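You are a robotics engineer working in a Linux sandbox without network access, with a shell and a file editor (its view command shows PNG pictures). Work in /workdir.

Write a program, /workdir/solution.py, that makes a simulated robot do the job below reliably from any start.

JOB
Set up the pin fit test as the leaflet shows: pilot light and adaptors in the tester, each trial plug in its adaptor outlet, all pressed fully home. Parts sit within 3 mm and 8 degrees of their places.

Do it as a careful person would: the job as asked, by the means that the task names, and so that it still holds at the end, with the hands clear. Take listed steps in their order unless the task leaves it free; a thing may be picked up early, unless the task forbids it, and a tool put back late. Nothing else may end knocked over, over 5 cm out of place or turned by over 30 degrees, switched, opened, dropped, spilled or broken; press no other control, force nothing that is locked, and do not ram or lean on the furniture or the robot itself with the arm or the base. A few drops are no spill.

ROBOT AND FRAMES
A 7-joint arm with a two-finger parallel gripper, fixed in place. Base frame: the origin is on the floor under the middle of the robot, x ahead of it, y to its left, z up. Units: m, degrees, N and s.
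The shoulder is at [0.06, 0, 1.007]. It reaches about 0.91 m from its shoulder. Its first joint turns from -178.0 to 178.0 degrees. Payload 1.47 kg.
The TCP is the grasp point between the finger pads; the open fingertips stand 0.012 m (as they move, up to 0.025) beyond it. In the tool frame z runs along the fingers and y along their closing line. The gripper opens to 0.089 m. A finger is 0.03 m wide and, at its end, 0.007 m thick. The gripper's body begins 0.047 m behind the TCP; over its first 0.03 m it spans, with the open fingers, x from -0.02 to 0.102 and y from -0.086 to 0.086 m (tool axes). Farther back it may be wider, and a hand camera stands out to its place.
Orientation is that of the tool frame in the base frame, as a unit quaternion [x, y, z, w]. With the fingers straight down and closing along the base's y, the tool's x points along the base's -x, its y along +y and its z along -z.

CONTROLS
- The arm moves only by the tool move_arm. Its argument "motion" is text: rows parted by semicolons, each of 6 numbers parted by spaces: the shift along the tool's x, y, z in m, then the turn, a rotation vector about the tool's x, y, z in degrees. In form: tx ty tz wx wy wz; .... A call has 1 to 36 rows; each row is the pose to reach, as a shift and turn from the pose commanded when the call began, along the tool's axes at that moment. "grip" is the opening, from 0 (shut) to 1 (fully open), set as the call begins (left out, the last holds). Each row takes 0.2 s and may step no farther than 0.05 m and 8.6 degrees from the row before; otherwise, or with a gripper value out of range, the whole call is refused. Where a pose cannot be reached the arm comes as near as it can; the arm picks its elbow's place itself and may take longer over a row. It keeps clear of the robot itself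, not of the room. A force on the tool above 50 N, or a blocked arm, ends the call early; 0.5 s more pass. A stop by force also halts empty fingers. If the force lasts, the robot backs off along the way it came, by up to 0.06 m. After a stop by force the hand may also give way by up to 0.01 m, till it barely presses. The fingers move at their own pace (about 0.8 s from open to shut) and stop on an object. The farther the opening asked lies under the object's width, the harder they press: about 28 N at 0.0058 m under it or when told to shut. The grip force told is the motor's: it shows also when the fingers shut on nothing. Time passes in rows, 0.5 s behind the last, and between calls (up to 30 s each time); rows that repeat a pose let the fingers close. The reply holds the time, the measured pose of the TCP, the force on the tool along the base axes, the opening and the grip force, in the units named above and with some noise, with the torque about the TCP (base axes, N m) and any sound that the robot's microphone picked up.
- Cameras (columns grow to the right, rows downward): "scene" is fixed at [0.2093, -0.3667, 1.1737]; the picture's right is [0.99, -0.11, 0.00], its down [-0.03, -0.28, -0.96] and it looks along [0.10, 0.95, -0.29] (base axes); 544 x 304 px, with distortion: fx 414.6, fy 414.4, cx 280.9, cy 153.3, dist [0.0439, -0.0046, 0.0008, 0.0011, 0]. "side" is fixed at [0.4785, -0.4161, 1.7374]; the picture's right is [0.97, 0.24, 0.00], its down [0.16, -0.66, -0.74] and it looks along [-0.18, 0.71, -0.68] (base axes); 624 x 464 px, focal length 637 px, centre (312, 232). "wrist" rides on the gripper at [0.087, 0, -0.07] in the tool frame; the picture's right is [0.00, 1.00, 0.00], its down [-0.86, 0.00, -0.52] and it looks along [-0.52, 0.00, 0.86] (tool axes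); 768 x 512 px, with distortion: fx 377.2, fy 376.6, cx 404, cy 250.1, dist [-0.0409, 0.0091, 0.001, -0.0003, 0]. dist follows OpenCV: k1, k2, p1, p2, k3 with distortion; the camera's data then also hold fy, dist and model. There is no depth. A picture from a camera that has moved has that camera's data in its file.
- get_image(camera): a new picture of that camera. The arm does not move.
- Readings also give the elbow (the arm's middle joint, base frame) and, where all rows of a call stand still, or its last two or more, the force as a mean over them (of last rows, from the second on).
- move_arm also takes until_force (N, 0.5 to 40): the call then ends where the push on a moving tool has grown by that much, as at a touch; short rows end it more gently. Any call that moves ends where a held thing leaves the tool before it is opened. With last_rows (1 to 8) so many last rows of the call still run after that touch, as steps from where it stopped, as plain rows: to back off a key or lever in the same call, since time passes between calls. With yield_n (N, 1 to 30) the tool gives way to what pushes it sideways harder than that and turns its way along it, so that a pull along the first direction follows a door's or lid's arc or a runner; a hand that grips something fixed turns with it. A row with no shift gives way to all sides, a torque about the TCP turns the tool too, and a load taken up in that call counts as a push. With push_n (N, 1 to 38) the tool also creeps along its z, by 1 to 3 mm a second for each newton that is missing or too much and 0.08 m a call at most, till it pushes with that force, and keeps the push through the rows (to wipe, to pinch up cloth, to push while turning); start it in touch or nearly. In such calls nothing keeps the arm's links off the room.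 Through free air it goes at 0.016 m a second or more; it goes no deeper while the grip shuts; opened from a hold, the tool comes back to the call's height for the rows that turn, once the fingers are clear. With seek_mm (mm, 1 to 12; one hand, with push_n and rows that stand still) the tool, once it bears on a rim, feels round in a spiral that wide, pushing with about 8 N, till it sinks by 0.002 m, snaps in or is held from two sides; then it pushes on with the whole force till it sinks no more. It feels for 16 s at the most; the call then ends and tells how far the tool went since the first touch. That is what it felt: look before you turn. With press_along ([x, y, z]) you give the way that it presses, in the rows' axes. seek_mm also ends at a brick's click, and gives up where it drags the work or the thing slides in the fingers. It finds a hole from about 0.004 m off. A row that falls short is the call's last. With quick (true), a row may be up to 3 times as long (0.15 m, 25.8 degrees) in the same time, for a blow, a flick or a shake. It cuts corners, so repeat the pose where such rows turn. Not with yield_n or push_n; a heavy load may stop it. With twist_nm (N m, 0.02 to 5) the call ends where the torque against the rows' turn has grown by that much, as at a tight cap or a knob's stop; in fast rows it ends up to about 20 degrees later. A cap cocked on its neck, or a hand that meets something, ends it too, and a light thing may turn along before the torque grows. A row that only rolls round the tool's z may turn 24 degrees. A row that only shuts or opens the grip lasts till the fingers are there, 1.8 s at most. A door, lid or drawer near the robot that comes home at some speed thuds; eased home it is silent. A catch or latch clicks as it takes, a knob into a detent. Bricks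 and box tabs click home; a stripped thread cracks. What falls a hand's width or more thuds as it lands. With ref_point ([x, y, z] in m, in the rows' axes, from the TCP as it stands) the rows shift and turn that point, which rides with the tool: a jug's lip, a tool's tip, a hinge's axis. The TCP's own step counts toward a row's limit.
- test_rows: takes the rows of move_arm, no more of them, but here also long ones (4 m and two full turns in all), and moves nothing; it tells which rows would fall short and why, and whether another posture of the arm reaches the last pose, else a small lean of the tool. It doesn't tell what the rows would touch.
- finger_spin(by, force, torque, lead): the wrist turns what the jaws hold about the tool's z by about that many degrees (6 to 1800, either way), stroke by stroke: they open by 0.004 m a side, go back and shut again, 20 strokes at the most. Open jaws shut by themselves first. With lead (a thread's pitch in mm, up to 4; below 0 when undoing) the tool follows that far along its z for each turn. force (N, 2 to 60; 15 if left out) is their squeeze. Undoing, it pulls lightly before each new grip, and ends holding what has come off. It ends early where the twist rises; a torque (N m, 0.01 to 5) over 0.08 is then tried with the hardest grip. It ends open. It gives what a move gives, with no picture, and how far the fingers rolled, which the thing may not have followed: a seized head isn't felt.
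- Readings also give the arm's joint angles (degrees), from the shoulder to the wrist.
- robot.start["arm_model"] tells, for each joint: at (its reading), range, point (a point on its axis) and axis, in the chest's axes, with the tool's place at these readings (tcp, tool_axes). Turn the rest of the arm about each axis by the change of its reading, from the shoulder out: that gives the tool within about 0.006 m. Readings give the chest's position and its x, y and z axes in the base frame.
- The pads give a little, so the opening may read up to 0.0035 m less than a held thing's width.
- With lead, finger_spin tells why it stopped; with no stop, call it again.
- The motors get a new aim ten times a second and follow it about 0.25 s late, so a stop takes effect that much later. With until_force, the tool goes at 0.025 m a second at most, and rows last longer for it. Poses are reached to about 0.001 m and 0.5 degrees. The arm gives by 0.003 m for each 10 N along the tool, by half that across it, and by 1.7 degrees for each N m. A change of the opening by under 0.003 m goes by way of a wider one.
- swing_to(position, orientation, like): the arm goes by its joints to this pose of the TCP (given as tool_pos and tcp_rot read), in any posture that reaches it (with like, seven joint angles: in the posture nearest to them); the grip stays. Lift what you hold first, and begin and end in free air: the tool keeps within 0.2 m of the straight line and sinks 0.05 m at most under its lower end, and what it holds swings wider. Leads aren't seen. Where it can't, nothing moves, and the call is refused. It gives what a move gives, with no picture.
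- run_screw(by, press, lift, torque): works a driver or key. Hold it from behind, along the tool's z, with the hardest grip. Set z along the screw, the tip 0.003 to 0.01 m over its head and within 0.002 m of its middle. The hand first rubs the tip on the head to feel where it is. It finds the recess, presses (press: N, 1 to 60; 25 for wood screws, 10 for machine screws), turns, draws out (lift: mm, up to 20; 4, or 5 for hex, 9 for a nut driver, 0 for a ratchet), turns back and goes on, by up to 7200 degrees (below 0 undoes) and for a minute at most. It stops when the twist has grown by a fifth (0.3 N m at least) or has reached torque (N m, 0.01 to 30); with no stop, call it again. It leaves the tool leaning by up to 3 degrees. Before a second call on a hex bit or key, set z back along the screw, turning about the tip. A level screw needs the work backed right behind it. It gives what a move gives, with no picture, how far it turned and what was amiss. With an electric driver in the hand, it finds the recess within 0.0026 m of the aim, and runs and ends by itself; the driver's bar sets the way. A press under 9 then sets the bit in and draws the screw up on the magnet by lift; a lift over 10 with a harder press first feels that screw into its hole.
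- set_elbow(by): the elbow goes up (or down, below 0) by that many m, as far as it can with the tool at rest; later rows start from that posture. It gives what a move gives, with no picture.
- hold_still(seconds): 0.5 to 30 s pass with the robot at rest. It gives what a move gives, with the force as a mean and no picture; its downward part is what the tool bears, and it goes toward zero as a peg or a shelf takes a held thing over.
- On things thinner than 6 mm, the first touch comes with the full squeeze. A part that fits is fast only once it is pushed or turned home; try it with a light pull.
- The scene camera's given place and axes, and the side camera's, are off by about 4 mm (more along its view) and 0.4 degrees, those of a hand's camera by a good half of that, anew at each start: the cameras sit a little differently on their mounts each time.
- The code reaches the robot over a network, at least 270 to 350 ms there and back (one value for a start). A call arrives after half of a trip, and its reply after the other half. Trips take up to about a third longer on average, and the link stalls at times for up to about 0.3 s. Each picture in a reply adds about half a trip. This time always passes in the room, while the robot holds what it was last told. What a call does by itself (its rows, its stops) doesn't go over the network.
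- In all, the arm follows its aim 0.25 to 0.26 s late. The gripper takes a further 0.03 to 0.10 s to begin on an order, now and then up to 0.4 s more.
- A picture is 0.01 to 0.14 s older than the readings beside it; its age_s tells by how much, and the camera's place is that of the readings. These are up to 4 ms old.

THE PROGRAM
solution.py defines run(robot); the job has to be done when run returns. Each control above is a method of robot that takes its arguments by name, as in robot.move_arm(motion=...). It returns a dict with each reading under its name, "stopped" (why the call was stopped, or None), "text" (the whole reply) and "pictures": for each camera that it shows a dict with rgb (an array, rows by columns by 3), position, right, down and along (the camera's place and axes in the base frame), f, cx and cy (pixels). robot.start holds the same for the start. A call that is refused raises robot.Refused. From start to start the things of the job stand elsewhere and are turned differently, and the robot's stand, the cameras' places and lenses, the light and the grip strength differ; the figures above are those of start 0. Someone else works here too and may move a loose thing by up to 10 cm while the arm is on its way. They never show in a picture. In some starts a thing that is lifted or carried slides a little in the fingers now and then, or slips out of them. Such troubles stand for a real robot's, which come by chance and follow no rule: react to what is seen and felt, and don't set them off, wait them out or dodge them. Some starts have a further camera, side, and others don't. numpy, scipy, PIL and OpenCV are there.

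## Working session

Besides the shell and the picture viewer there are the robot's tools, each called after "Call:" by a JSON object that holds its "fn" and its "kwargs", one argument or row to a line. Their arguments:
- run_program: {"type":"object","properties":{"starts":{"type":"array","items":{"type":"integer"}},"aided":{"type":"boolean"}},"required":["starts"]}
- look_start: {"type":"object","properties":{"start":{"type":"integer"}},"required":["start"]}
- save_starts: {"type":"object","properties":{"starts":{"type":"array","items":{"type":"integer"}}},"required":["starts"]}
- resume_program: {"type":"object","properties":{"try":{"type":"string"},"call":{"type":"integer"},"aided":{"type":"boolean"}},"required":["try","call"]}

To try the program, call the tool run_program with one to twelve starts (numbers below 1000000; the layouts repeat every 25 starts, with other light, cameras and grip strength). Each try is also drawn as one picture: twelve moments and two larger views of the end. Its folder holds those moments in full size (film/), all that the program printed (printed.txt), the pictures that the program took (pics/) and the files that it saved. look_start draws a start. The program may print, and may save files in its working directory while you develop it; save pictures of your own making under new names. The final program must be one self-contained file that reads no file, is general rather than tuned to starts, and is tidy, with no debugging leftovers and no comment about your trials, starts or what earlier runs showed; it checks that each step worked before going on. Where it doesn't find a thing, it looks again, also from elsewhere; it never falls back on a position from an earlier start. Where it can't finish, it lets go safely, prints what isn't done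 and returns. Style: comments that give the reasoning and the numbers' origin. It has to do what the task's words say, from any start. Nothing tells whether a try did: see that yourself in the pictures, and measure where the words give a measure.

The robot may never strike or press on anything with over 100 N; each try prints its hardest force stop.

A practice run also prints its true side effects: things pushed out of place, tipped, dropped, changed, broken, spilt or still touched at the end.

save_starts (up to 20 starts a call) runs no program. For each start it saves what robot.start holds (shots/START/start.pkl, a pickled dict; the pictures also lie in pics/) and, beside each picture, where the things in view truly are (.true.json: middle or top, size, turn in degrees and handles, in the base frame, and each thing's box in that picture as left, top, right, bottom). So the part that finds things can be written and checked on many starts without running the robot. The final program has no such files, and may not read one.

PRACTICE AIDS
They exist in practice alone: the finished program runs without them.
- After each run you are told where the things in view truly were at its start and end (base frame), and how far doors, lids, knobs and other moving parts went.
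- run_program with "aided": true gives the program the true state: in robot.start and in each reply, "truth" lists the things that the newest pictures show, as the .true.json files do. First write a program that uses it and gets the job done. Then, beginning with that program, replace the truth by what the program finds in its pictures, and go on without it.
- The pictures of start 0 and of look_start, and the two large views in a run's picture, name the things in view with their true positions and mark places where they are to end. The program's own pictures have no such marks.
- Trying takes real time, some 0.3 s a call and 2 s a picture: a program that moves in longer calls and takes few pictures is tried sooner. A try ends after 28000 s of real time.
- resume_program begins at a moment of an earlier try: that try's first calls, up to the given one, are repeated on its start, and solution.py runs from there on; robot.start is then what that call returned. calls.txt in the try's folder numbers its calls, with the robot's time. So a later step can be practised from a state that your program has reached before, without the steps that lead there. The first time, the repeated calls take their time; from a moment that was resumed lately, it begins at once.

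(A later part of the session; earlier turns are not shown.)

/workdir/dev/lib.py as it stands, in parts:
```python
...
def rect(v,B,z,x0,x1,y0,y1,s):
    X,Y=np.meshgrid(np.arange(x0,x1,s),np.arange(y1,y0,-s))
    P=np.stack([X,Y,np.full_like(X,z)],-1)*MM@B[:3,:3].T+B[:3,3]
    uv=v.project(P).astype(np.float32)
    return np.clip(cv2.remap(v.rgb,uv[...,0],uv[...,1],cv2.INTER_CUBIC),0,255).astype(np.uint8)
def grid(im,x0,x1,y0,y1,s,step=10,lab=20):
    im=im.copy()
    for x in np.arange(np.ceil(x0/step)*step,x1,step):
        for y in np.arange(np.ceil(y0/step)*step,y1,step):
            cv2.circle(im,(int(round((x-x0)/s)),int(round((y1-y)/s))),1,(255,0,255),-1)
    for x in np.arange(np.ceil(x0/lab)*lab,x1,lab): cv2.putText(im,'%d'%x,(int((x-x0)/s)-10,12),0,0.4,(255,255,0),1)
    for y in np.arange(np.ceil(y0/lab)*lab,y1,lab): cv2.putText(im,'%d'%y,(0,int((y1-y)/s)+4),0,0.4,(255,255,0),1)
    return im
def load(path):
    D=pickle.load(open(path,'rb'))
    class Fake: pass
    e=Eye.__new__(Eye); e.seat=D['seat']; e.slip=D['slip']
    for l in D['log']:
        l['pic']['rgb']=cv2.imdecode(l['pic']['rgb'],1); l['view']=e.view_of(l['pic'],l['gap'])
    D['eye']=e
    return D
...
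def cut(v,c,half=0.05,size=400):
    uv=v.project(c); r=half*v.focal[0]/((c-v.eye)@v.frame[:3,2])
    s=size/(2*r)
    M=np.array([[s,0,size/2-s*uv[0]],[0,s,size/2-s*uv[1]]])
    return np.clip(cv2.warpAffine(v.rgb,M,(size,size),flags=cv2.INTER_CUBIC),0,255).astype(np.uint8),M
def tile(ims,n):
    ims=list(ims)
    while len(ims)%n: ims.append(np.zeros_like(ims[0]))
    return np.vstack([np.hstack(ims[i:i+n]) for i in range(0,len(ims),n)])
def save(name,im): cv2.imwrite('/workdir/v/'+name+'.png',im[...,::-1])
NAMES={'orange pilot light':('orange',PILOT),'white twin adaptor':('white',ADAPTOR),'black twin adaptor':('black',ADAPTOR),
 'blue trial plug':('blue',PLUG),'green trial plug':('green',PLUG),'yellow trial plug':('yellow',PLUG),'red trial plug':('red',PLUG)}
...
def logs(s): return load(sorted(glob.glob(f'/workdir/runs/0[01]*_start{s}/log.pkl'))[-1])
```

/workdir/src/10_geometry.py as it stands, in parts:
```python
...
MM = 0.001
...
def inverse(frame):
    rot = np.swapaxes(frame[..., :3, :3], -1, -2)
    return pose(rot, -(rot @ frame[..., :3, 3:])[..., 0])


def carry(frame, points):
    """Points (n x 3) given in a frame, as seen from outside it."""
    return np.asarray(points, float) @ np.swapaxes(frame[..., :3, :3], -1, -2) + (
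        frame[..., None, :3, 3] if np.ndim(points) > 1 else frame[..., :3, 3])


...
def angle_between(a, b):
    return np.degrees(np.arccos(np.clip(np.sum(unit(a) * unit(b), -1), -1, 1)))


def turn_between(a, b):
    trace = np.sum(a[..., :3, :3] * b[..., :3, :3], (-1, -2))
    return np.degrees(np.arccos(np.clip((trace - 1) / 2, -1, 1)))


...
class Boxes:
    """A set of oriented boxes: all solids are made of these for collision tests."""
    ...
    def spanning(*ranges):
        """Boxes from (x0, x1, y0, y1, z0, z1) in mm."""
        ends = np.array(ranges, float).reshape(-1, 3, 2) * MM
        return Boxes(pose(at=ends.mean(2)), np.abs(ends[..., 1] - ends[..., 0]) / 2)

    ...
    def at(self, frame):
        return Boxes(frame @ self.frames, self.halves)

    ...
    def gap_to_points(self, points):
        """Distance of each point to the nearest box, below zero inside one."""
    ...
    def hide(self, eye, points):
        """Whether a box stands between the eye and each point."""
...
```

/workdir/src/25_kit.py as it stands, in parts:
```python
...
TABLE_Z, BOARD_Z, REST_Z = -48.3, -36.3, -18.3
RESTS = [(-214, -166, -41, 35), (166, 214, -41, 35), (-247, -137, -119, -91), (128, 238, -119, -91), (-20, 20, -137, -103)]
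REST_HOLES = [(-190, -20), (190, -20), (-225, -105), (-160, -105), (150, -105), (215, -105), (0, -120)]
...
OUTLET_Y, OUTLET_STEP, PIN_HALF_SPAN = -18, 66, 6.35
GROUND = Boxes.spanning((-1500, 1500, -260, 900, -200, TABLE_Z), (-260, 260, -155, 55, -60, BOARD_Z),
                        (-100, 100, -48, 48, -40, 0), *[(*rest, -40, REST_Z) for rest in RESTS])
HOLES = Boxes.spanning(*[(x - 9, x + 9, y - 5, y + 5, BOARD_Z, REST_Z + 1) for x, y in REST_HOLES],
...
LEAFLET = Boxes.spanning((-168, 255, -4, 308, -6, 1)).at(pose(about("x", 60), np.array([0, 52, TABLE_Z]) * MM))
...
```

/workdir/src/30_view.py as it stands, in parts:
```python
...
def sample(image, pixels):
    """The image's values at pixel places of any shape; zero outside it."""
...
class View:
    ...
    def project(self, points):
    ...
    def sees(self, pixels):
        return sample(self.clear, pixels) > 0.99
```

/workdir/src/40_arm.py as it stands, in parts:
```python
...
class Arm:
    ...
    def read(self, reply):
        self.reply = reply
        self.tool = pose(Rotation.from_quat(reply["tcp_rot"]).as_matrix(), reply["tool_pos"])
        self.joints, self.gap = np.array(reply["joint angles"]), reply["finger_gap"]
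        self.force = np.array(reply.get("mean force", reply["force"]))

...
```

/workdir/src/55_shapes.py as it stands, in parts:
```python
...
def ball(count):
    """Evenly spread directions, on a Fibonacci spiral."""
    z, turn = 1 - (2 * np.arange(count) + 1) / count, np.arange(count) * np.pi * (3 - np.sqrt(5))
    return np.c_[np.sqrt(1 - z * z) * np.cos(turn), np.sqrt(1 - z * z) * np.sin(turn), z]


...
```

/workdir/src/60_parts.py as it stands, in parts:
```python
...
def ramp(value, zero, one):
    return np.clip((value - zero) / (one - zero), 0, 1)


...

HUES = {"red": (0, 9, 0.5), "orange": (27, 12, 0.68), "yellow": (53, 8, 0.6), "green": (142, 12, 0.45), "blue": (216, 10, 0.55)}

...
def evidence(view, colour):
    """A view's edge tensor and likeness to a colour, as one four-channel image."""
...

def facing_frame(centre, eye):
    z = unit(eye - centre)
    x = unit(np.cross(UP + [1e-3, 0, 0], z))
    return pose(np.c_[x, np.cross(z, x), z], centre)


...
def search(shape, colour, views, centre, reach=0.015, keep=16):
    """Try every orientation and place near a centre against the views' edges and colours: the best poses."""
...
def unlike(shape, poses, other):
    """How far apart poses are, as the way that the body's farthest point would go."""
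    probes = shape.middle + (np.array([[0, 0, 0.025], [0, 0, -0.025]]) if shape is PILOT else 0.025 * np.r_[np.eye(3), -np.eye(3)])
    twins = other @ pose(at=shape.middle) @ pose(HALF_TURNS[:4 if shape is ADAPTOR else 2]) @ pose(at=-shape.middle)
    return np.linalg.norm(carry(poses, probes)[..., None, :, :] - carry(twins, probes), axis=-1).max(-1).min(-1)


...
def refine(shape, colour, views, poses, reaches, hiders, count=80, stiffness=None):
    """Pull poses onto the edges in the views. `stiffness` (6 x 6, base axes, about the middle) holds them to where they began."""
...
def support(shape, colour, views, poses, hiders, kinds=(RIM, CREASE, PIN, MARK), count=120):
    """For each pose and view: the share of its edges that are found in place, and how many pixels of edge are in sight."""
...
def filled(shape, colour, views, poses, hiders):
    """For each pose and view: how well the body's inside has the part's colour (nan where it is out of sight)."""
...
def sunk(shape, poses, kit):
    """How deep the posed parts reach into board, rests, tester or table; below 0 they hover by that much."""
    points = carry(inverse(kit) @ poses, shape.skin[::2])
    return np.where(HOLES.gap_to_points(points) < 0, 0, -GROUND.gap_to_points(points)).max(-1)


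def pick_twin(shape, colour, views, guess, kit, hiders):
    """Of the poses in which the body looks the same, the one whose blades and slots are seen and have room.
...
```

```bash
cd /workdir; python - <<'E'
p='src/60_parts.py'; s=open(p).read()
s=s.replace('"orange": (27, 12, 0.68), "yellow": (53, 8, 0.6), "green": (142, 12, 0.45)','"orange": (28, 9, 0.65), "yellow": (49, 7, 0.62), "green": (139, 13, 0.43)')
s=s.replace('def facing_frame(','''CELL = 4 * MM
SPACE = np.stack(np.meshgrid(np.arange(-410, 350, 4), np.arange(-230, 150, 4), np.arange(TABLE_Z + 6, 34, 4), indexing="ij"), -1) * MM
OPEN_SPACE = (GROUND + LEAFLET).gap_to_points(SPACE) > 4 * MM


def votes(view, colour, kit):
    """For each open cell of SPACE: how much the view speaks for this colour there, and whether it sees the cell."""
    if "cells" not in view.maps:
        points = carry(kit, SPACE[OPEN_SPACE])
        pixels = view.project(points).astype(np.float32)
        seen = view.sees(pixels)
        seen[seen] = ~(TESTER + LEAFLET).at(kit).hide(view.eye, points[seen])
        view.maps["cells"] = pixels[seen], seen
    like = evidence(view, colour)[..., 3]
    if colour == "black":
        # The cloth is nearly as dark, but has light dashes all over; the slots' rims are thinner than those.
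        grey = cv2.medianBlur(np.clip(view.rgb.mean(-1), 0, 255).astype(np.uint8), 5)
        dashes = ramp(np.log((grey + 10.0) / (cv2.morphologyEx(grey, cv2.MORPH_OPEN, np.ones((11, 11))) + 10.0)), 0.1, 0.3)
        like = like * (1 - cv2.dilate(dashes, np.ones((7, 7)))) * (0.4 + 0.6 * ramp(grey, 70, 35))
    pixels, seen = view.maps["cells"]
    return np.log(0.1 + sample(cv2.blur(like.astype(np.float32), (5, 5)), pixels)) - np.log(0.1), seen


def spot(shape, colour, views, kit, taken, count):
    """The places, outside the boxes `taken`, where most views show the colour: a list of (strength, place)."""
    total, sights = np.zeros((2, OPEN_SPACE.sum()), np.float32)
    for view in views:
        vote, seen = votes(view, colour, kit)
        total[seen] += vote
        sights += seen
    volume = np.zeros(OPEN_SPACE.shape, np.float32)
    volume[OPEN_SPACE] = (total / (sights + 1) / np.log(11)) ** 2
    volume = ndimage.gaussian_filter(volume, (9 if shape is ADAPTOR else 6) * MM / CELL, mode="constant")
    peaks = np.argwhere((volume == ndimage.maximum_filter(volume, 7)) & (volume > 0.01))
    places, strengths = carry(kit, SPACE[tuple(peaks.T)]), volume[tuple(peaks.T)]
    free = taken.gap_to_points(places) > 6 * MM
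    return sorted(zip(strengths[free], places[free]), key=lambda found: -found[0])[:count]


def facing_frame(''')
open(p,'w').write(s)
p='src/25_kit.py'; s=open(p).read()
s=s.replace('''GROUND = Boxes.spanning((-1500, 1500, -260, 900, -200, TABLE_Z), (-260, 260, -155, 55, -60, BOARD_Z),
                        (-100, 100, -48, 48, -40, 0), *[(*rest, -40, REST_Z) for rest in RESTS])''','''TESTER = Boxes.spanning((-100, 100, -50, 46, -40, 0))
RAISED = TESTER + Boxes.spanning(*[(*rest, -40, REST_Z) for rest in RESTS])
GROUND = RAISED + Boxes.spanning((-1500, 1500, -260, 900, -200, TABLE_Z), (-260, 260, -155, 55, -60, BOARD_Z))
PACKS = Boxes.spanning((-412, -348, -128, 55, -60, TABLE_Z + 20))  # three small packs lie in a row left of the board''')
open(p,'w').write(s)
E
sed -i 's/hid=GROUND.at(D\[.kit.\]); hid=Boxes(hid.frames\[2:\],hid.halves\[2:\])/hid=RAISED.at(D["kit"])/' dev/t*.py
cat > dev/t12.py <<'E'
exec(open('/workdir/dev/lib.py').read())
for s in map(int,sys.argv[1].split(',')):
    D=logs(s); F=pickle.load(open(f'dev/fit{s}.pkl','rb')); K=D['kit']
    vs=[l['view'] for l in D['log'] if l['tag']=='survey']; t0=time.time(); txt=''
    for n,(col,shape) in NAMES.items():
        c=spot(shape,col,vs,K,PACKS.at(K),8); m=carry(F[n],shape.middle)
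        d=np.array([np.linalg.norm(p-m) for _,p in c])*1e3; i=int(np.argmax(d<25)) if (d<25).any() else -1
        txt+=' | %s #%d %.0fmm %.2f/%.2f'%(col[:3],i,d[i],c[i][0],max([a for j,(a,_) in enumerate(c) if d[j]>30],default=0))
    print(s,'%.0fs'%(time.time()-t0),txt,flush=True)
E
export OMP_NUM_THREADS=1 OPENBLAS_NUM_THREADS=1; python dev/t12.py 0,1,2,3,4,5,6 > v/o1.txt & python dev/t12.py 7,8,9,10,11,16 > v/o2.txt; wait; cat v/o1.txt v/o2.txt
```

```text
0 6s  | ora #0 10mm 0.65/0.40 | whi #0 15mm 0.67/0.52 | bla #0 22mm 0.19/0.18 | blu #0 11mm 0.58/0.19 | gre #0 8mm 0.59/0.08 | yel #0 9mm 0.42/0.04 | red #0 4mm 0.68/0.13
1 5s  | ora #1 8mm 0.53/0.57 | whi #0 14mm 0.69/0.58 | bla #3 10mm 0.17/0.20 | blu #0 10mm 0.48/0.06 | gre #0 13mm 0.38/0.08 | yel #0 12mm 0.41/0.07 | red #0 11mm 0.57/0.12
2 5s  | ora #0 11mm 0.65/0.38 | whi #0 4mm 0.69/0.57 | bla #4 4mm 0.14/0.16 | blu #0 10mm 0.62/0.15 | gre #0 2mm 0.58/0.08 | yel #0 13mm 0.33/0.03 | red #0 4mm 0.61/0.10
3 6s  | ora #0 7mm 0.69/0.45 | whi #0 10mm 0.75/0.61 | bla #4 22mm 0.17/0.22 | blu #0 4mm 0.61/0.12 | gre #0 11mm 0.52/0.10 | yel #0 15mm 0.30/0.05 | red #0 3mm 0.61/0.11
4 6s  | ora #0 6mm 0.64/0.44 | whi #0 6mm 0.67/0.60 | bla #-1 578mm 0.14/0.22 | blu #0 1mm 0.61/0.13 | gre #0 8mm 0.57/0.06 | yel #0 5mm 0.53/0.05 | red #0 11mm 0.48/0.11
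5 5s  | ora #0 10mm 0.56/0.47 | whi #0 3mm 0.66/0.64 | bla #2 15mm 0.17/0.20 | blu #0 10mm 0.41/0.07 | gre #0 1mm 0.54/0.10 | yel #0 9mm 0.42/0.07 | red #0 8mm 0.64/0.13
6 5s  | ora #0 11mm 0.63/0.43 | whi #0 4mm 0.66/0.60 | bla #1 24mm 0.20/0.22 | blu #0 7mm 0.54/0.15 | gre #0 11mm 0.38/0.10 | yel #0 8mm 0.65/0.07 | red #0 8mm 0.53/0.12
7 6s  | ora #0 11mm 0.67/0.50 | whi #0 13mm 0.67/0.58 | bla #0 12mm 0.23/0.20 | blu #0 9mm 0.61/0.11 | gre #0 13mm 0.53/0.11 | yel #0 8mm 0.48/0.05 | red #0 12mm 0.60/0.11
8 5s  | ora #0 10mm 0.60/0.51 | whi #-1 233mm 0.49/0.65 | bla #3 13mm 0.17/0.20 | blu #0 9mm 0.59/0.05 | gre #0 14mm 0.40/0.05 | yel #0 7mm 0.44/0.04 | red #0 8mm 0.69/0.11
9 5s  | ora #0 10mm 0.61/0.41 | whi #0 13mm 0.66/0.58 | bla #2 10mm 0.17/0.20 | blu #0 6mm 0.61/0.18 | gre #0 8mm 0.43/0.08 | yel #0 4mm 0.65/0.06 | red #0 9mm 0.47/0.11
10 5s  | ora #0 11mm 0.69/0.48 | whi #0 13mm 0.65/0.61 | bla #1 11mm 0.17/0.17 | blu #0 6mm 0.58/0.13 | gre #0 5mm 0.56/0.07 | yel #0 4mm 0.54/0.06 | red #0 7mm 0.65/0.11
11 6s  | ora #0 11mm 0.62/0.38 | whi #0 8mm 0.65/0.57 | bla #1 7mm 0.19/0.20 | blu #0 10mm 0.64/0.20 | gre #0 13mm 0.32/0.08 | yel #0 8mm 0.54/0.07 | red #0 8mm 0.60/0.11
16 5s  | ora #0 11mm 0.67/0.46 | whi #0 13mm 0.65/0.57 | bla #0 19mm 0.23/0.16 | blu #0 4mm 0.60/0.15 | gre #0 4mm 0.59/0.08 | yel #0 15mm 0.39/0.06 | red #0 8mm 0.53/0.11
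```

```bash
cd /workdir; cat > dev/t13.py <<'E'
exec(open('/workdir/dev/lib.py').read())
ims=[]
for s in map(int,sys.argv[1].split(',')):
    D=logs(s); F=pickle.load(open(f'dev/fit{s}.pkl','rb')); K=D['kit']
    vs=[l['view'] for l in D['log'] if l['tag']=='survey']
    for n in list(NAMES)[:3]:
        col,shape=NAMES[n]
        total, sights = np.zeros((2, OPEN_SPACE.sum()), np.float32)
        for view in vs:
            vote, seen = votes(view, col, K); total[seen] += vote; sights += seen
        vol=np.zeros(OPEN_SPACE.shape); vol[OPEN_SPACE]=(total/(sights+1)/np.log(11))**2
        vol=ndimage.gaussian_filter(vol,1).max(2); im=(vol.T[::-1]/vol.max()*255).astype(np.uint8)
        im=cv2.resize(cv2.applyColorMap(im,cv2.COLORMAP_JET)[...,::-1],None,fx=3,fy=3).copy()
        m=carry(inverse(K),carry(F[n],shape.middle))*1e3
        cv2.circle(im,(int((m[0]+410)/4*3),int((146-m[1])/4*3)),22,(255,255,255),1); ims.append(im)
save('a',tile(ims,3))
E
python dev/t13.py 4,8,3
```

```text
(no output)
```

View /workdir/v/a.png

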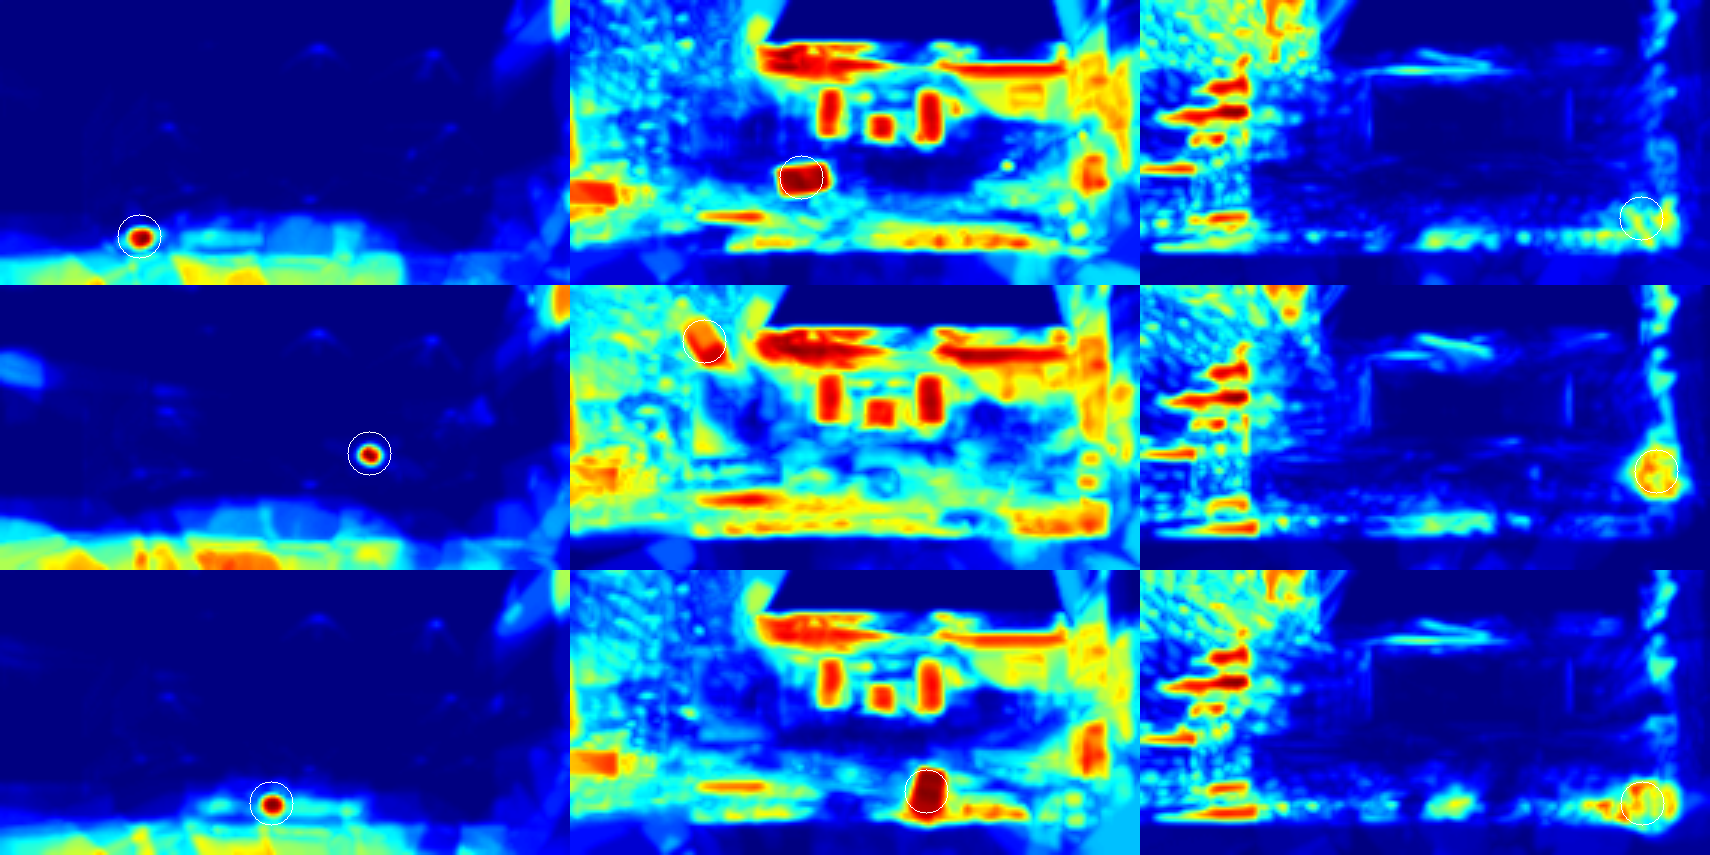

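```bash
cd /workdir; python - <<'E'
p='src/60_parts.py'; s=open(p).read()
i=s.index('CELL = 4 * MM'); j=s.index('def facing_frame(')
s=s[:i]+'''# Where a part's middle can be: over the table, whose edges run 35 mm outside the board's front and right side.
SPACE = np.stack(np.meshgrid(np.arange(-410, 310, 4), np.arange(-198, 150, 4), np.arange(TABLE_Z + 7, 34, 4), indexing="ij"), -1) * MM
HEADROOM = (GROUND + LEAFLET + PACKS).gap_to_points(SPACE)
OPEN_SPACE = HEADROOM > 6 * MM


def votes(view, shape, colour, kit):
    """For each cell of OPEN_SPACE that the view sees: how much of a ball there, as thick as the part, has its colour."""
    if "cells" not in view.maps:
        points = carry(kit, SPACE[OPEN_SPACE])
        pixels = view.project(points).astype(np.float32)
        seen = view.sees(pixels)
        seen[seen] = ~(TESTER + LEAFLET).at(kit).hide(view.eye, points[seen])
        view.maps["cells"] = pixels[seen], (view.focal[0] / ((points[seen] - view.eye) @ view.frame[:3, 2])).astype(np.float32), seen
    pixels, scale, seen = view.maps["cells"]
    like = evidence(view, colour)[..., 3]
    if colour == "black":
        # The cloth is nearly as dark, but has light dashes all over; the slots' rims are thinner than those.
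        grey = cv2.medianBlur(np.clip(view.rgb.mean(-1), 0, 255).astype(np.uint8), 5)
        dashes = ramp(np.log((grey + 10.0) / (cv2.morphologyEx(grey, cv2.MORPH_OPEN, np.ones((11, 11))) + 10.0)), 0.1, 0.3)
        like = like * (1 - cv2.dilate(dashes, np.ones((5, 5))))
    sums, clear = cv2.integral((like * view.clear).astype(np.float32), sdepth=cv2.CV_32F), cv2.integral(view.clear, sdepth=cv2.CV_32F)
    half = (scale * (9 if shape is ADAPTOR else 6) * MM)[:, None]
    corners = [(np.clip(pixels + 0.5 + half * [x, y], 0, view.clear.shape[::-1]), x * y) for x in (-1, 1) for y in (-1, 1)]
    share = sum(sign * sample(sums, at) for at, sign in corners) / np.maximum(sum(sign * sample(clear, at) for at, sign in corners), 1)
    return np.log(0.1 + np.clip(share, 0, 1) ** POWER) - np.log(0.1), seen

POWER=2
def spot(shape, colour, views, kit, taken, count):
    """The places, outside the boxes `taken`, where most views show the colour: a list of (strength, place)."""
    total, sights = np.zeros((2, OPEN_SPACE.sum()), np.float32)
    for view in views:
        vote, seen = votes(view, shape, colour, kit)
        total[seen] += vote
        sights += seen
    volume = np.zeros(OPEN_SPACE.shape, np.float32)
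    volume[OPEN_SPACE] = total / (sights + 0.7) / np.log(11)
    volume = ndimage.gaussian_filter(volume * (HEADROOM > (11 if shape is ADAPTOR else 6) * MM), 1, mode="constant")
    peaks = np.argwhere((volume == ndimage.maximum_filter(volume, 11)) & (volume > 0.1))
    places, strengths = carry(kit, SPACE[tuple(peaks.T)]), volume[tuple(peaks.T)]
    free = taken.gap_to_points(places) > 6 * MM
    return sorted(zip(strengths[free], places[free]), key=lambda found: -found[0])[:count]


'''+s[j:]
open(p,'w').write(s)
E
export OMP_NUM_THREADS=1 OPENBLAS_NUM_THREADS=1; python dev/t12.py 0,1,2,3,4,5,6 > v/o1.txt & python dev/t12.py 7,8,9,10,11,16 > v/o2.txt; wait; cat v/o1.txt v/o2.txt
```

```text
0 9s  | ora #0 13mm 0.84/0.35 | whi #0 18mm 0.88/0.78 | bla #4 13mm 0.71/0.76 | blu #0 13mm 0.79/0.47 | gre #0 11mm 0.80/0.20 | yel #0 9mm 0.66/0.63 | red #0 3mm 0.87/0.28
1 7s  | ora #0 7mm 0.78/0.61 | whi #0 24mm 0.89/0.79 | bla #5 19mm 0.69/0.80 | blu #0 13mm 0.70/0.39 | gre #0 10mm 0.56/0.14 | yel #1 13mm 0.66/0.69 | red #0 11mm 0.82/0.27
2 7s  | ora #0 14mm 0.85/0.39 | whi #0 8mm 0.89/0.79 | bla #-1 452mm 0.61/0.70 | blu #0 10mm 0.83/0.38 | gre #0 2mm 0.80/0.15 | yel #1 12mm 0.57/0.69 | red #0 3mm 0.84/0.23
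3 7s  | ora #0 10mm 0.88/0.52 | whi #0 6mm 0.91/0.81 | bla #2 24mm 0.75/0.82 | blu #0 5mm 0.82/0.41 | gre #0 11mm 0.69/0.19 | yel #1 15mm 0.52/0.70 | red #0 6mm 0.83/0.24
4 7s  | ora #0 9mm 0.84/0.47 | whi #0 7mm 0.88/0.80 | bla #-1 636mm 0.63/0.83 | blu #0 6mm 0.81/0.46 | gre #0 11mm 0.79/0.13 | yel #0 3mm 0.75/0.70 | red #0 11mm 0.71/0.24
5 7s  | ora #0 9mm 0.78/0.47 | whi #0 2mm 0.87/0.84 | bla #4 15mm 0.68/0.79 | blu #0 9mm 0.61/0.30 | gre #0 6mm 0.74/0.17 | yel #0 12mm 0.67/0.65 | red #0 11mm 0.85/0.31
6 7s  | ora #0 14mm 0.84/0.46 | whi #0 7mm 0.87/0.80 | bla #-1 527mm 0.70/0.83 | blu #0 9mm 0.72/0.40 | gre #0 15mm 0.61/0.18 | yel #0 4mm 0.84/0.65 | red #0 4mm 0.77/0.29
7 9s  | ora #0 14mm 0.85/0.57 | whi #0 17mm 0.89/0.79 | bla #0 23mm 0.80/0.77 | blu #0 8mm 0.82/0.37 | gre #0 13mm 0.71/0.19 | yel #1 11mm 0.69/0.70 | red #0 11mm 0.81/0.27
8 7s  | ora #0 13mm 0.81/0.58 | whi #-1 216mm 0.73/0.84 | bla #4 11mm 0.69/0.79 | blu #0 9mm 0.78/0.41 | gre #0 17mm 0.63/0.11 | yel #1 10mm 0.68/0.70 | red #0 7mm 0.87/0.26
9 7s  | ora #0 9mm 0.81/0.45 | whi #0 17mm 0.89/0.80 | bla #6 9mm 0.67/0.80 | blu #0 6mm 0.81/0.37 | gre #0 10mm 0.65/0.16 | yel #0 6mm 0.84/0.67 | red #0 13mm 0.70/0.26
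10 7s  | ora #0 10mm 0.88/0.55 | whi #0 5mm 0.87/0.80 | bla #3 12mm 0.67/0.74 | blu #0 8mm 0.79/0.39 | gre #0 6mm 0.79/0.14 | yel #0 5mm 0.76/0.69 | red #0 12mm 0.86/0.25
11 7s  | ora #0 10mm 0.80/0.37 | whi #0 5mm 0.87/0.80 | bla #4 6mm 0.69/0.80 | blu #0 9mm 0.85/0.41 | gre #0 13mm 0.53/0.15 | yel #0 9mm 0.74/0.65 | red #0 10mm 0.82/0.26
16 7s  | ora #0 14mm 0.86/0.56 | whi #0 14mm 0.88/0.78 | bla #0 19mm 0.80/0.73 | blu #0 2mm 0.79/0.42 | gre #0 5mm 0.80/0.15 | yel #1 15mm 0.63/0.69 | red #0 6mm 0.77/0.25
```

```bash
cd /workdir; cat > dev/t14.py <<'E'
exec(open('/workdir/dev/lib.py').read())
ims=[]
for s in map(int,sys.argv[1].split(',')):
    D=logs(s); F=pickle.load(open(f'dev/fit{s}.pkl','rb')); K=D['kit']
    vs=[l['view'] for l in D['log'] if l['tag']=='survey']
    c=spot(ADAPTOR,'black',vs,K,Boxes(),8)
    print(s,[(round(float(a),2),tuple((carry(inverse(K),p)*1e3).round().astype(int).tolist())) for a,p in c])
    for m in [carry(F['black twin adaptor'],ADAPTOR.middle),c[0][1]]:
        row=[cut(v,m,0.06,200)[0] for v in vs if v.sees(v.project(m[None]))[0]][:8]
        ims+=row+[np.zeros((200,200,3),np.uint8)]*(8-len(row))
save('a',tile(ims,8))
E
python dev/t14.py 4,6,2
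```

```text
4 [(0.83, (-282, -2, -29)), (0.75, (-326, -10, -29)), (0.75, (-294, 26, -29)), (0.73, (-282, -142, -29)), (0.69, (-214, 114, -13)), (0.69, (-226, 138, -29)), (0.63, (-278, 58, 23)), (0.63, (-310, 138, 23))]
6 [(0.83, (-282, -6, -29)), (0.78, (230, -178, -17)), (0.76, (-326, -10, -29)), (0.76, (238, -146, -9)), (0.73, (-282, -142, -29)), (0.72, (-230, 94, -29)), (0.7, (-214, 126, -17)), (0.7, (-274, -170, -29))]
2 [(0.7, (-282, -142, -29)), (0.69, (-210, 110, -9)), (0.66, (-274, -170, -33)), (0.65, (-326, -14, -25)), (0.64, (-302, 22, -29)), (0.64, (-282, 62, 23)), (0.62, (-274, -26, -17)), (0.61, (-286, 50, -25))]
```

View /workdir/v/a.png

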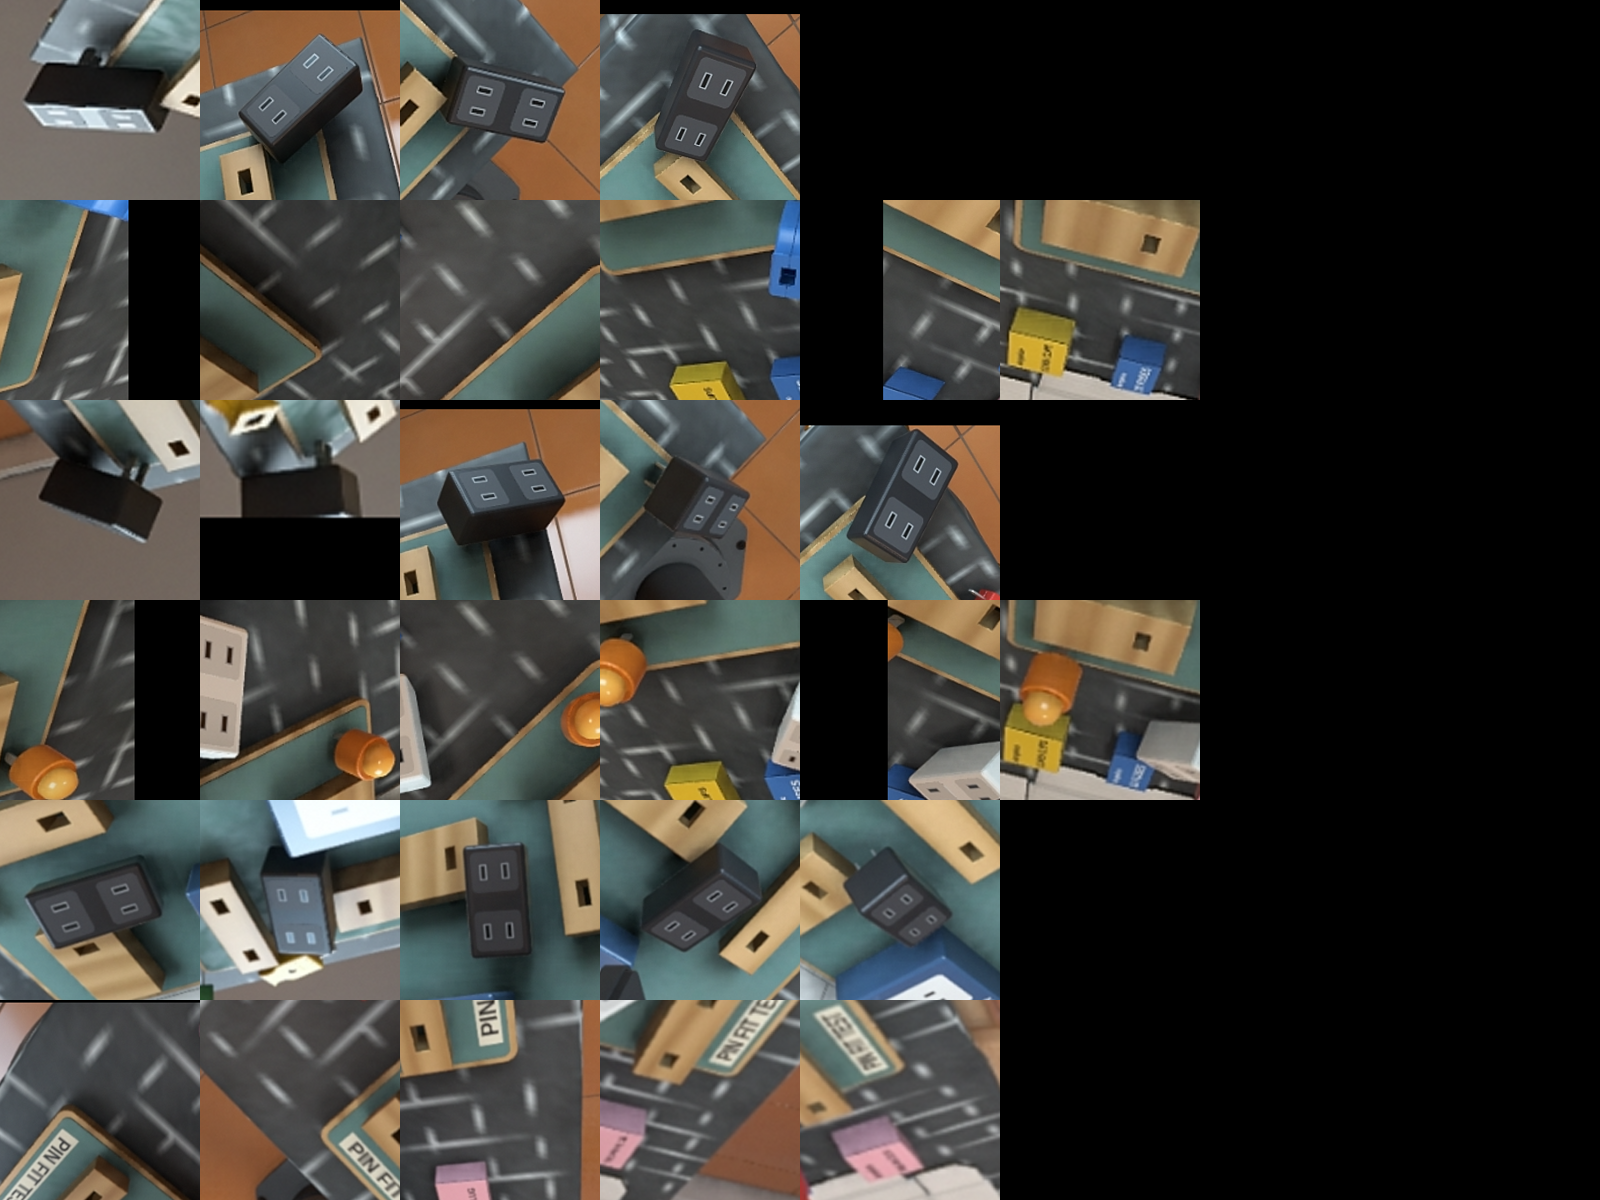

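```bash
cd /workdir; python - <<'E'
p='src/60_parts.py'; s=open(p).read()
s=s.replace('''        view.maps["cells"] = pixels[seen], (view.focal[0] / ((points[seen] - view.eye) @ view.frame[:3, 2])).astype(np.float32), seen
    pixels, scale, seen = view.maps["cells"]
''','''        view.maps["cells"] = pixels[seen], (view.focal[0] / ((points[seen] - view.eye) @ view.frame[:3, 2])).astype(np.float32), seen
    pixels, scale, seen = view.maps["cells"]
    # A colour tells less where the scene behind the cell has it too.
    eye = carry(inverse(kit), view.eye).astype(np.float32)
    usual = BACKDROPS.get(colour, Boxes()).hide(eye, eye + 2 * (SPACE[OPEN_SPACE][seen].astype(np.float32) - eye))
''')
s=s.replace("np.log(0.1 + np.clip(share, 0, 1) ** POWER)","np.log(0.1 + np.clip(share, 0, 1) ** 2 * np.where(usual, 0.4, 1))").replace("\nPOWER=2\n","\n\n")
s=s.replace('''OPEN_SPACE = HEADROOM > 6 * MM
''','''OPEN_SPACE = HEADROOM > 6 * MM
CLOTH = Boxes.spanning(*[(*patch, TABLE_Z - 1, TABLE_Z) for patch in (
    (-1500, -260, -192, 900), (-260, 295, -192, -155), (260, 295, -155, 900), (-260, 260, 55, 900))])
BACKDROPS = {"black": CLOTH, "white": LEAFLET + TESTER, "yellow": PACKS, "blue": PACKS}
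''')
i=s.index("    peaks = np.argwhere((volume"); j=s.index('def facing_frame(')
s=s[:i]+'''    places, strengths = carry(kit, SPACE[volume > 0.15]), volume[volume > 0.15]
    strengths[taken.gap_to_points(places) < 6 * MM] = 0
    found = []
    while len(found) < count and strengths.max(initial=0) > 0:
        # The middle of the strong cells round the strongest is nearer the part's middle than that cell is.
        apart = np.linalg.norm(places - places[strengths.argmax()], axis=1)
        weights = np.maximum(strengths - 0.8 * strengths.max(), 0) * (apart < 0.035)
        found.append((strengths.max(), np.average(places, 0, weights)))
        strengths[(apart < 0.015) | (np.linalg.norm(places - found[-1][1], axis=1) < 0.03)] = 0
    return found


'''+s[j:]
s=s.replace("cv2.dilate(dashes, np.ones((5, 5)))","cv2.dilate(dashes, np.ones((7, 7)))")
open(p,'w').write(s)
E
export OMP_NUM_THREADS=1 OPENBLAS_NUM_THREADS=1; python dev/t12.py 0,1,2,3,4,5,6 > v/o1.txt & python dev/t12.py 7,8,9,10,11,16 > v/o2.txt; wait; cat v/o1.txt v/o2.txt
```

```text
0 12s  | ora #0 9mm 0.84/0.35 | whi #0 8mm 0.88/0.78 | bla #0 17mm 0.61/0.48 | blu #0 7mm 0.79/0.38 | gre #0 5mm 0.80/0.41 | yel #0 6mm 0.66/0.41 | red #0 3mm 0.87/0.43
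1 12s  | ora #0 7mm 0.78/0.61 | whi #0 12mm 0.89/0.72 | bla #0 11mm 0.65/0.50 | blu #0 11mm 0.60/0.27 | gre #0 6mm 0.56/0.24 | yel #0 8mm 0.66/0.46 | red #0 5mm 0.82/0.41
2 12s  | ora #0 9mm 0.85/0.48 | whi #0 5mm 0.88/0.77 | bla #0 5mm 0.54/0.40 | blu #0 8mm 0.83/0.44 | gre #0 3mm 0.80/0.41 | yel #0 13mm 0.57/0.46 | red #0 3mm 0.84/0.48
3 11s  | ora #0 7mm 0.88/0.52 | whi #0 8mm 0.91/0.82 | bla #0 17mm 0.60/0.59 | blu #0 4mm 0.82/0.44 | gre #0 6mm 0.69/0.40 | yel #0 6mm 0.52/0.46 | red #0 3mm 0.83/0.48
4 11s  | ora #0 7mm 0.84/0.47 | whi #0 6mm 0.88/0.76 | bla #4 12mm 0.44/0.52 | blu #0 2mm 0.73/0.41 | gre #0 4mm 0.79/0.31 | yel #0 4mm 0.75/0.47 | red #0 6mm 0.71/0.36
5 10s  | ora #0 7mm 0.78/0.47 | whi #0 4mm 0.87/0.81 | bla #0 14mm 0.56/0.49 | blu #0 6mm 0.61/0.33 | gre #0 1mm 0.74/0.37 | yel #0 6mm 0.67/0.43 | red #0 3mm 0.85/0.52
6 11s  | ora #0 9mm 0.84/0.46 | whi #0 6mm 0.87/0.78 | bla #5 17mm 0.49/0.64 | blu #0 7mm 0.72/0.37 | gre #0 6mm 0.61/0.28 | yel #0 4mm 0.84/0.43 | red #0 5mm 0.77/0.39
7 12s  | ora #0 9mm 0.85/0.57 | whi #0 9mm 0.89/0.75 | bla #0 10mm 0.58/0.54 | blu #0 3mm 0.82/0.42 | gre #0 8mm 0.71/0.37 | yel #0 7mm 0.69/0.46 | red #0 6mm 0.81/0.63
8 11s  | ora #0 9mm 0.81/0.58 | whi #0 22mm 0.86/0.74 | bla #0 13mm 0.55/0.49 | blu #0 7mm 0.78/0.47 | gre #0 9mm 0.63/0.35 | yel #0 8mm 0.68/0.46 | red #0 5mm 0.87/0.44
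9 13s  | ora #0 8mm 0.81/0.45 | whi #0 9mm 0.89/0.80 | bla #0 4mm 0.59/0.57 | blu #0 2mm 0.81/0.42 | gre #0 7mm 0.65/0.30 | yel #0 4mm 0.84/0.50 | red #0 7mm 0.70/0.29
10 11s  | ora #0 9mm 0.88/0.55 | whi #0 11mm 0.87/0.77 | bla #0 11mm 0.60/0.44 | blu #0 7mm 0.76/0.48 | gre #0 3mm 0.79/0.34 | yel #0 3mm 0.76/0.46 | red #0 8mm 0.86/0.51
11 11s  | ora #0 9mm 0.80/0.37 | whi #0 9mm 0.87/0.80 | bla #0 13mm 0.64/0.49 | blu #0 8mm 0.85/0.42 | gre #0 10mm 0.53/0.25 | yel #0 4mm 0.74/0.42 | red #0 5mm 0.82/0.26
16 10s  | ora #0 9mm 0.86/0.56 | whi #0 12mm 0.88/0.73 | bla #0 15mm 0.66/0.51 | blu #0 5mm 0.79/0.35 | gre #0 1mm 0.80/0.38 | yel #0 6mm 0.63/0.45 | red #0 2mm 0.77/0.39
```

```bash
cd /workdir; cat >> src/60_parts.py <<'E'
def best_views(views, place, hiders, count):
    """The views that show a place best: near, clear of fingers, and from different sides."""
    ring = place + 0.02 * ball(14)
    worth = np.array([np.mean(view.sees(view.project(ring)) & ~hiders.hide(view.eye, ring)) ** 2
                      / max(np.linalg.norm(view.eye - place), 0.15) for view in views])
    sides, chosen = np.array([view.eye - place for view in views]), []
    while len(chosen) < count and worth.max() > 0.5:
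        chosen.append(views[worth.argmax()])
        worth = worth * ramp(angle_between(sides, sides[worth.argmax()]), 0, 40)
    return chosen


def merit(shape, colour, views, poses, hiders):
    """How well poses explain the views: the share of edges found, marked down where the inside is the wrong colour."""
    share, sight = support(shape, colour, views, poses, hiders)
    share = share * (0.5 + 0.5 * ramp(np.nan_to_num(filled(shape, colour, views, poses, hiders), nan=0.5), 0.1, 0.6))
    return (share * sight).sum(1) / (sight.sum(1) + 20)


def fit_near(shape, colour, views, place, kit, hiders):
    """The pose near a place that suits the views best, and its merit."""
    views = best_views(views, place, hiders, 4)
    if len(views) < 2:
        return 0.0, None
    poses = search(shape, colour, views, place, 0.021 if shape is ADAPTOR else 0.015)
    poses = refine(shape, colour, views, poses, (4, 4, 3, 2), hiders, 50)
    poses = poses[np.argsort(-merit(shape, colour, views, poses, hiders))[:3]]
    poses = np.array([pick_twin(shape, colour, views, guess, kit, hiders)[0] for guess in poses])
    poses = refine(shape, colour, views, poses, (2, 1.5), hiders)
    score = merit(shape, colour, views, poses, hiders) * ramp(sunk(shape, poses, kit), 12 * MM, 3 * MM)
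    return score.max(), poses[score.argmax()]


E
cat > dev/t15.py <<'E'
exec(open('/workdir/dev/lib.py').read())
for s in map(int,sys.argv[1].split(',')):
    D=logs(s); F=pickle.load(open(f'dev/fit{s}.pkl','rb')); K=D['kit']; hid=(RAISED+LEAFLET).at(K)
    vs=[l['view'] for l in D['log'] if l['tag']=='survey']; t0=time.time(); txt=''
    for n,(col,shape) in NAMES.items():
        txt+=' | '+col[:3]
        for a,c in spot(shape,col,vs,K,Boxes(),6 if col=='black' else 3 if col=='white' else 2):
            sc,P=fit_near(shape,col,vs,c,K,hid)
            if P is None: txt+=' -'; continue
            d=unlike(shape,P,F[n])*1e3
            flip='F' if shape is ADAPTOR and turn_between(P,F[n])>20 else ''
            txt+=' %d'%(sc*100)+('*%.0f'%d+flip if d<6 else '')
    print(s,'%.0fs'%(time.time()-t0),txt,flush=True)
E
export OMP_NUM_THREADS=1 OPENBLAS_NUM_THREADS=1; python dev/t15.py 0,1,2,3,4,5,6 > v/o1.txt & python dev/t15.py 7,8,9,10,11,16 > v/o2.txt; wait; cat v/o1.txt v/o2.txt
```

```text
0 41s  | ora 44*1 42*1 | whi 72*1 72*1 21 | bla 47*1 44*1 17 17 0 11 | blu 55*1 13 | gre 48*0 12 | yel 50*1 23 | red 48*0 21
1 40s  | ora 44*1 7 | whi 67*1 62*1 8 | bla 42*1 17 42*1 0 42*1 0 | blu 41*1 41*1 | gre 48*1 16 | yel 56*0 24 | red 55*1 16
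2 38s  | ora 50*1 13 | whi 64*0 19 64*1 | bla 36*1 36*1 0 21 14 24 | blu 49*1 14 | gre 46*0 19 | yel 47*1 25 | red 55*0 21
3 37s  | ora 38*0 8 | whi 67*0 59*1 71*0 | bla 48*2 23 16 15 48*2 25 | blu 42*1 20 | gre 50*0 18 | yel 40*1 24 | red 52*1 11
4 37s  | ora 45*1 23 | whi 68*0 69*0 21 | bla 17 21 0 17 48*1 0 | blu 48*1 14 | gre 50*1 23 | yel 48*1 24 | red 48*1 11
5 38s  | ora 36*1 6 | whi 69*1 9 68*1 | bla 42*3 15 5 5 15 6 | blu 33*1 7 | gre 43*1 15 | yel 49*1 29 | red 57*0 22
6 29s  | ora 51*1 6 | whi 71*1 71*1 18 | bla 46*1 51*1 18 20 22 51*1 | blu 51*1 15 | gre 42*0 10 | yel 58*1 21 | red 55*1 17
7 37s  | ora 46*1 8 | whi 62*1 62*1 8 | bla 48*1 22 45*1 40*3 17 0 | blu 52*0 14 | gre 39*1 15 | yel 54*1 25 | red 55*1 8
8 38s  | ora 38*2 - | whi 56*0 56*0 0 | bla 39*1 36*3 15 38*1 5 15 | blu 45*1 13 | gre 35*1 10 | yel 49*1 26 | red 52*1 26
9 39s  | ora 33*3 4 | whi 52*2 52*2 27 | bla 39*2 18 17 15 0 15 | blu 42*1 15 | gre 43*1 24 | yel 45*0 13 | red 46*1 20
10 35s  | ora 43*1 - | whi 58*1 33 60*1 | bla 40*1 15 10 39*1 20 40*2 | blu 46*1 46*1 | gre 43*1 17 | yel 56*1 27 | red 53*1 16
11 37s  | ora 42*1 4 | whi 63*1 22 63*1 | bla 41*3 14 5 41*3 20 0 | blu 49*1 13 | gre 46*1 12 | yel 58*1 28 | red 61*1 61*1
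16 36s  | ora 51*0 - | whi 55*1 33 12 | bla 48*1 47*1 20 19 17 14 | blu 53*1 21 | gre 31*1 11 | yel 48*0 27 | red 56*0 30
```

```bash
cd /workdir; cat > dev/t16.py <<'E'
exec(open('/workdir/dev/lib.py').read())
ims=[]
for s in [0,7]:
    D=logs(s); K=D['kit']; vs=[l['view'] for l in D['log']]
    for x,y in REST_HOLES:
        c=carry(K,np.array([x,y,REST_Z])*MM); acc=[]
        for v in best_views(vs,c+[0,0,.021],(RAISED+LEAFLET).at(K),5):
            a=(x-14,x+14,y-10,y+10,0.12); acc.append(rect(v,K,REST_Z,*a))
        ims.append(grid(np.median(acc,0).astype(np.uint8),*a,step=2,lab=10))
a=tile(ims,7)
b=[]
for s in [0,1,7]:
    st=pickle.load(open(f'shots/{s}/start.pkl','rb')); b.append(cv2.resize(st['pictures']['side']['rgb'],(a.shape[1]//3,405)))
b=np.hstack(b); save('a',np.vstack([a[:,:b.shape[1]],b]))
E
python dev/t16.py
```

```text
(no output)
```

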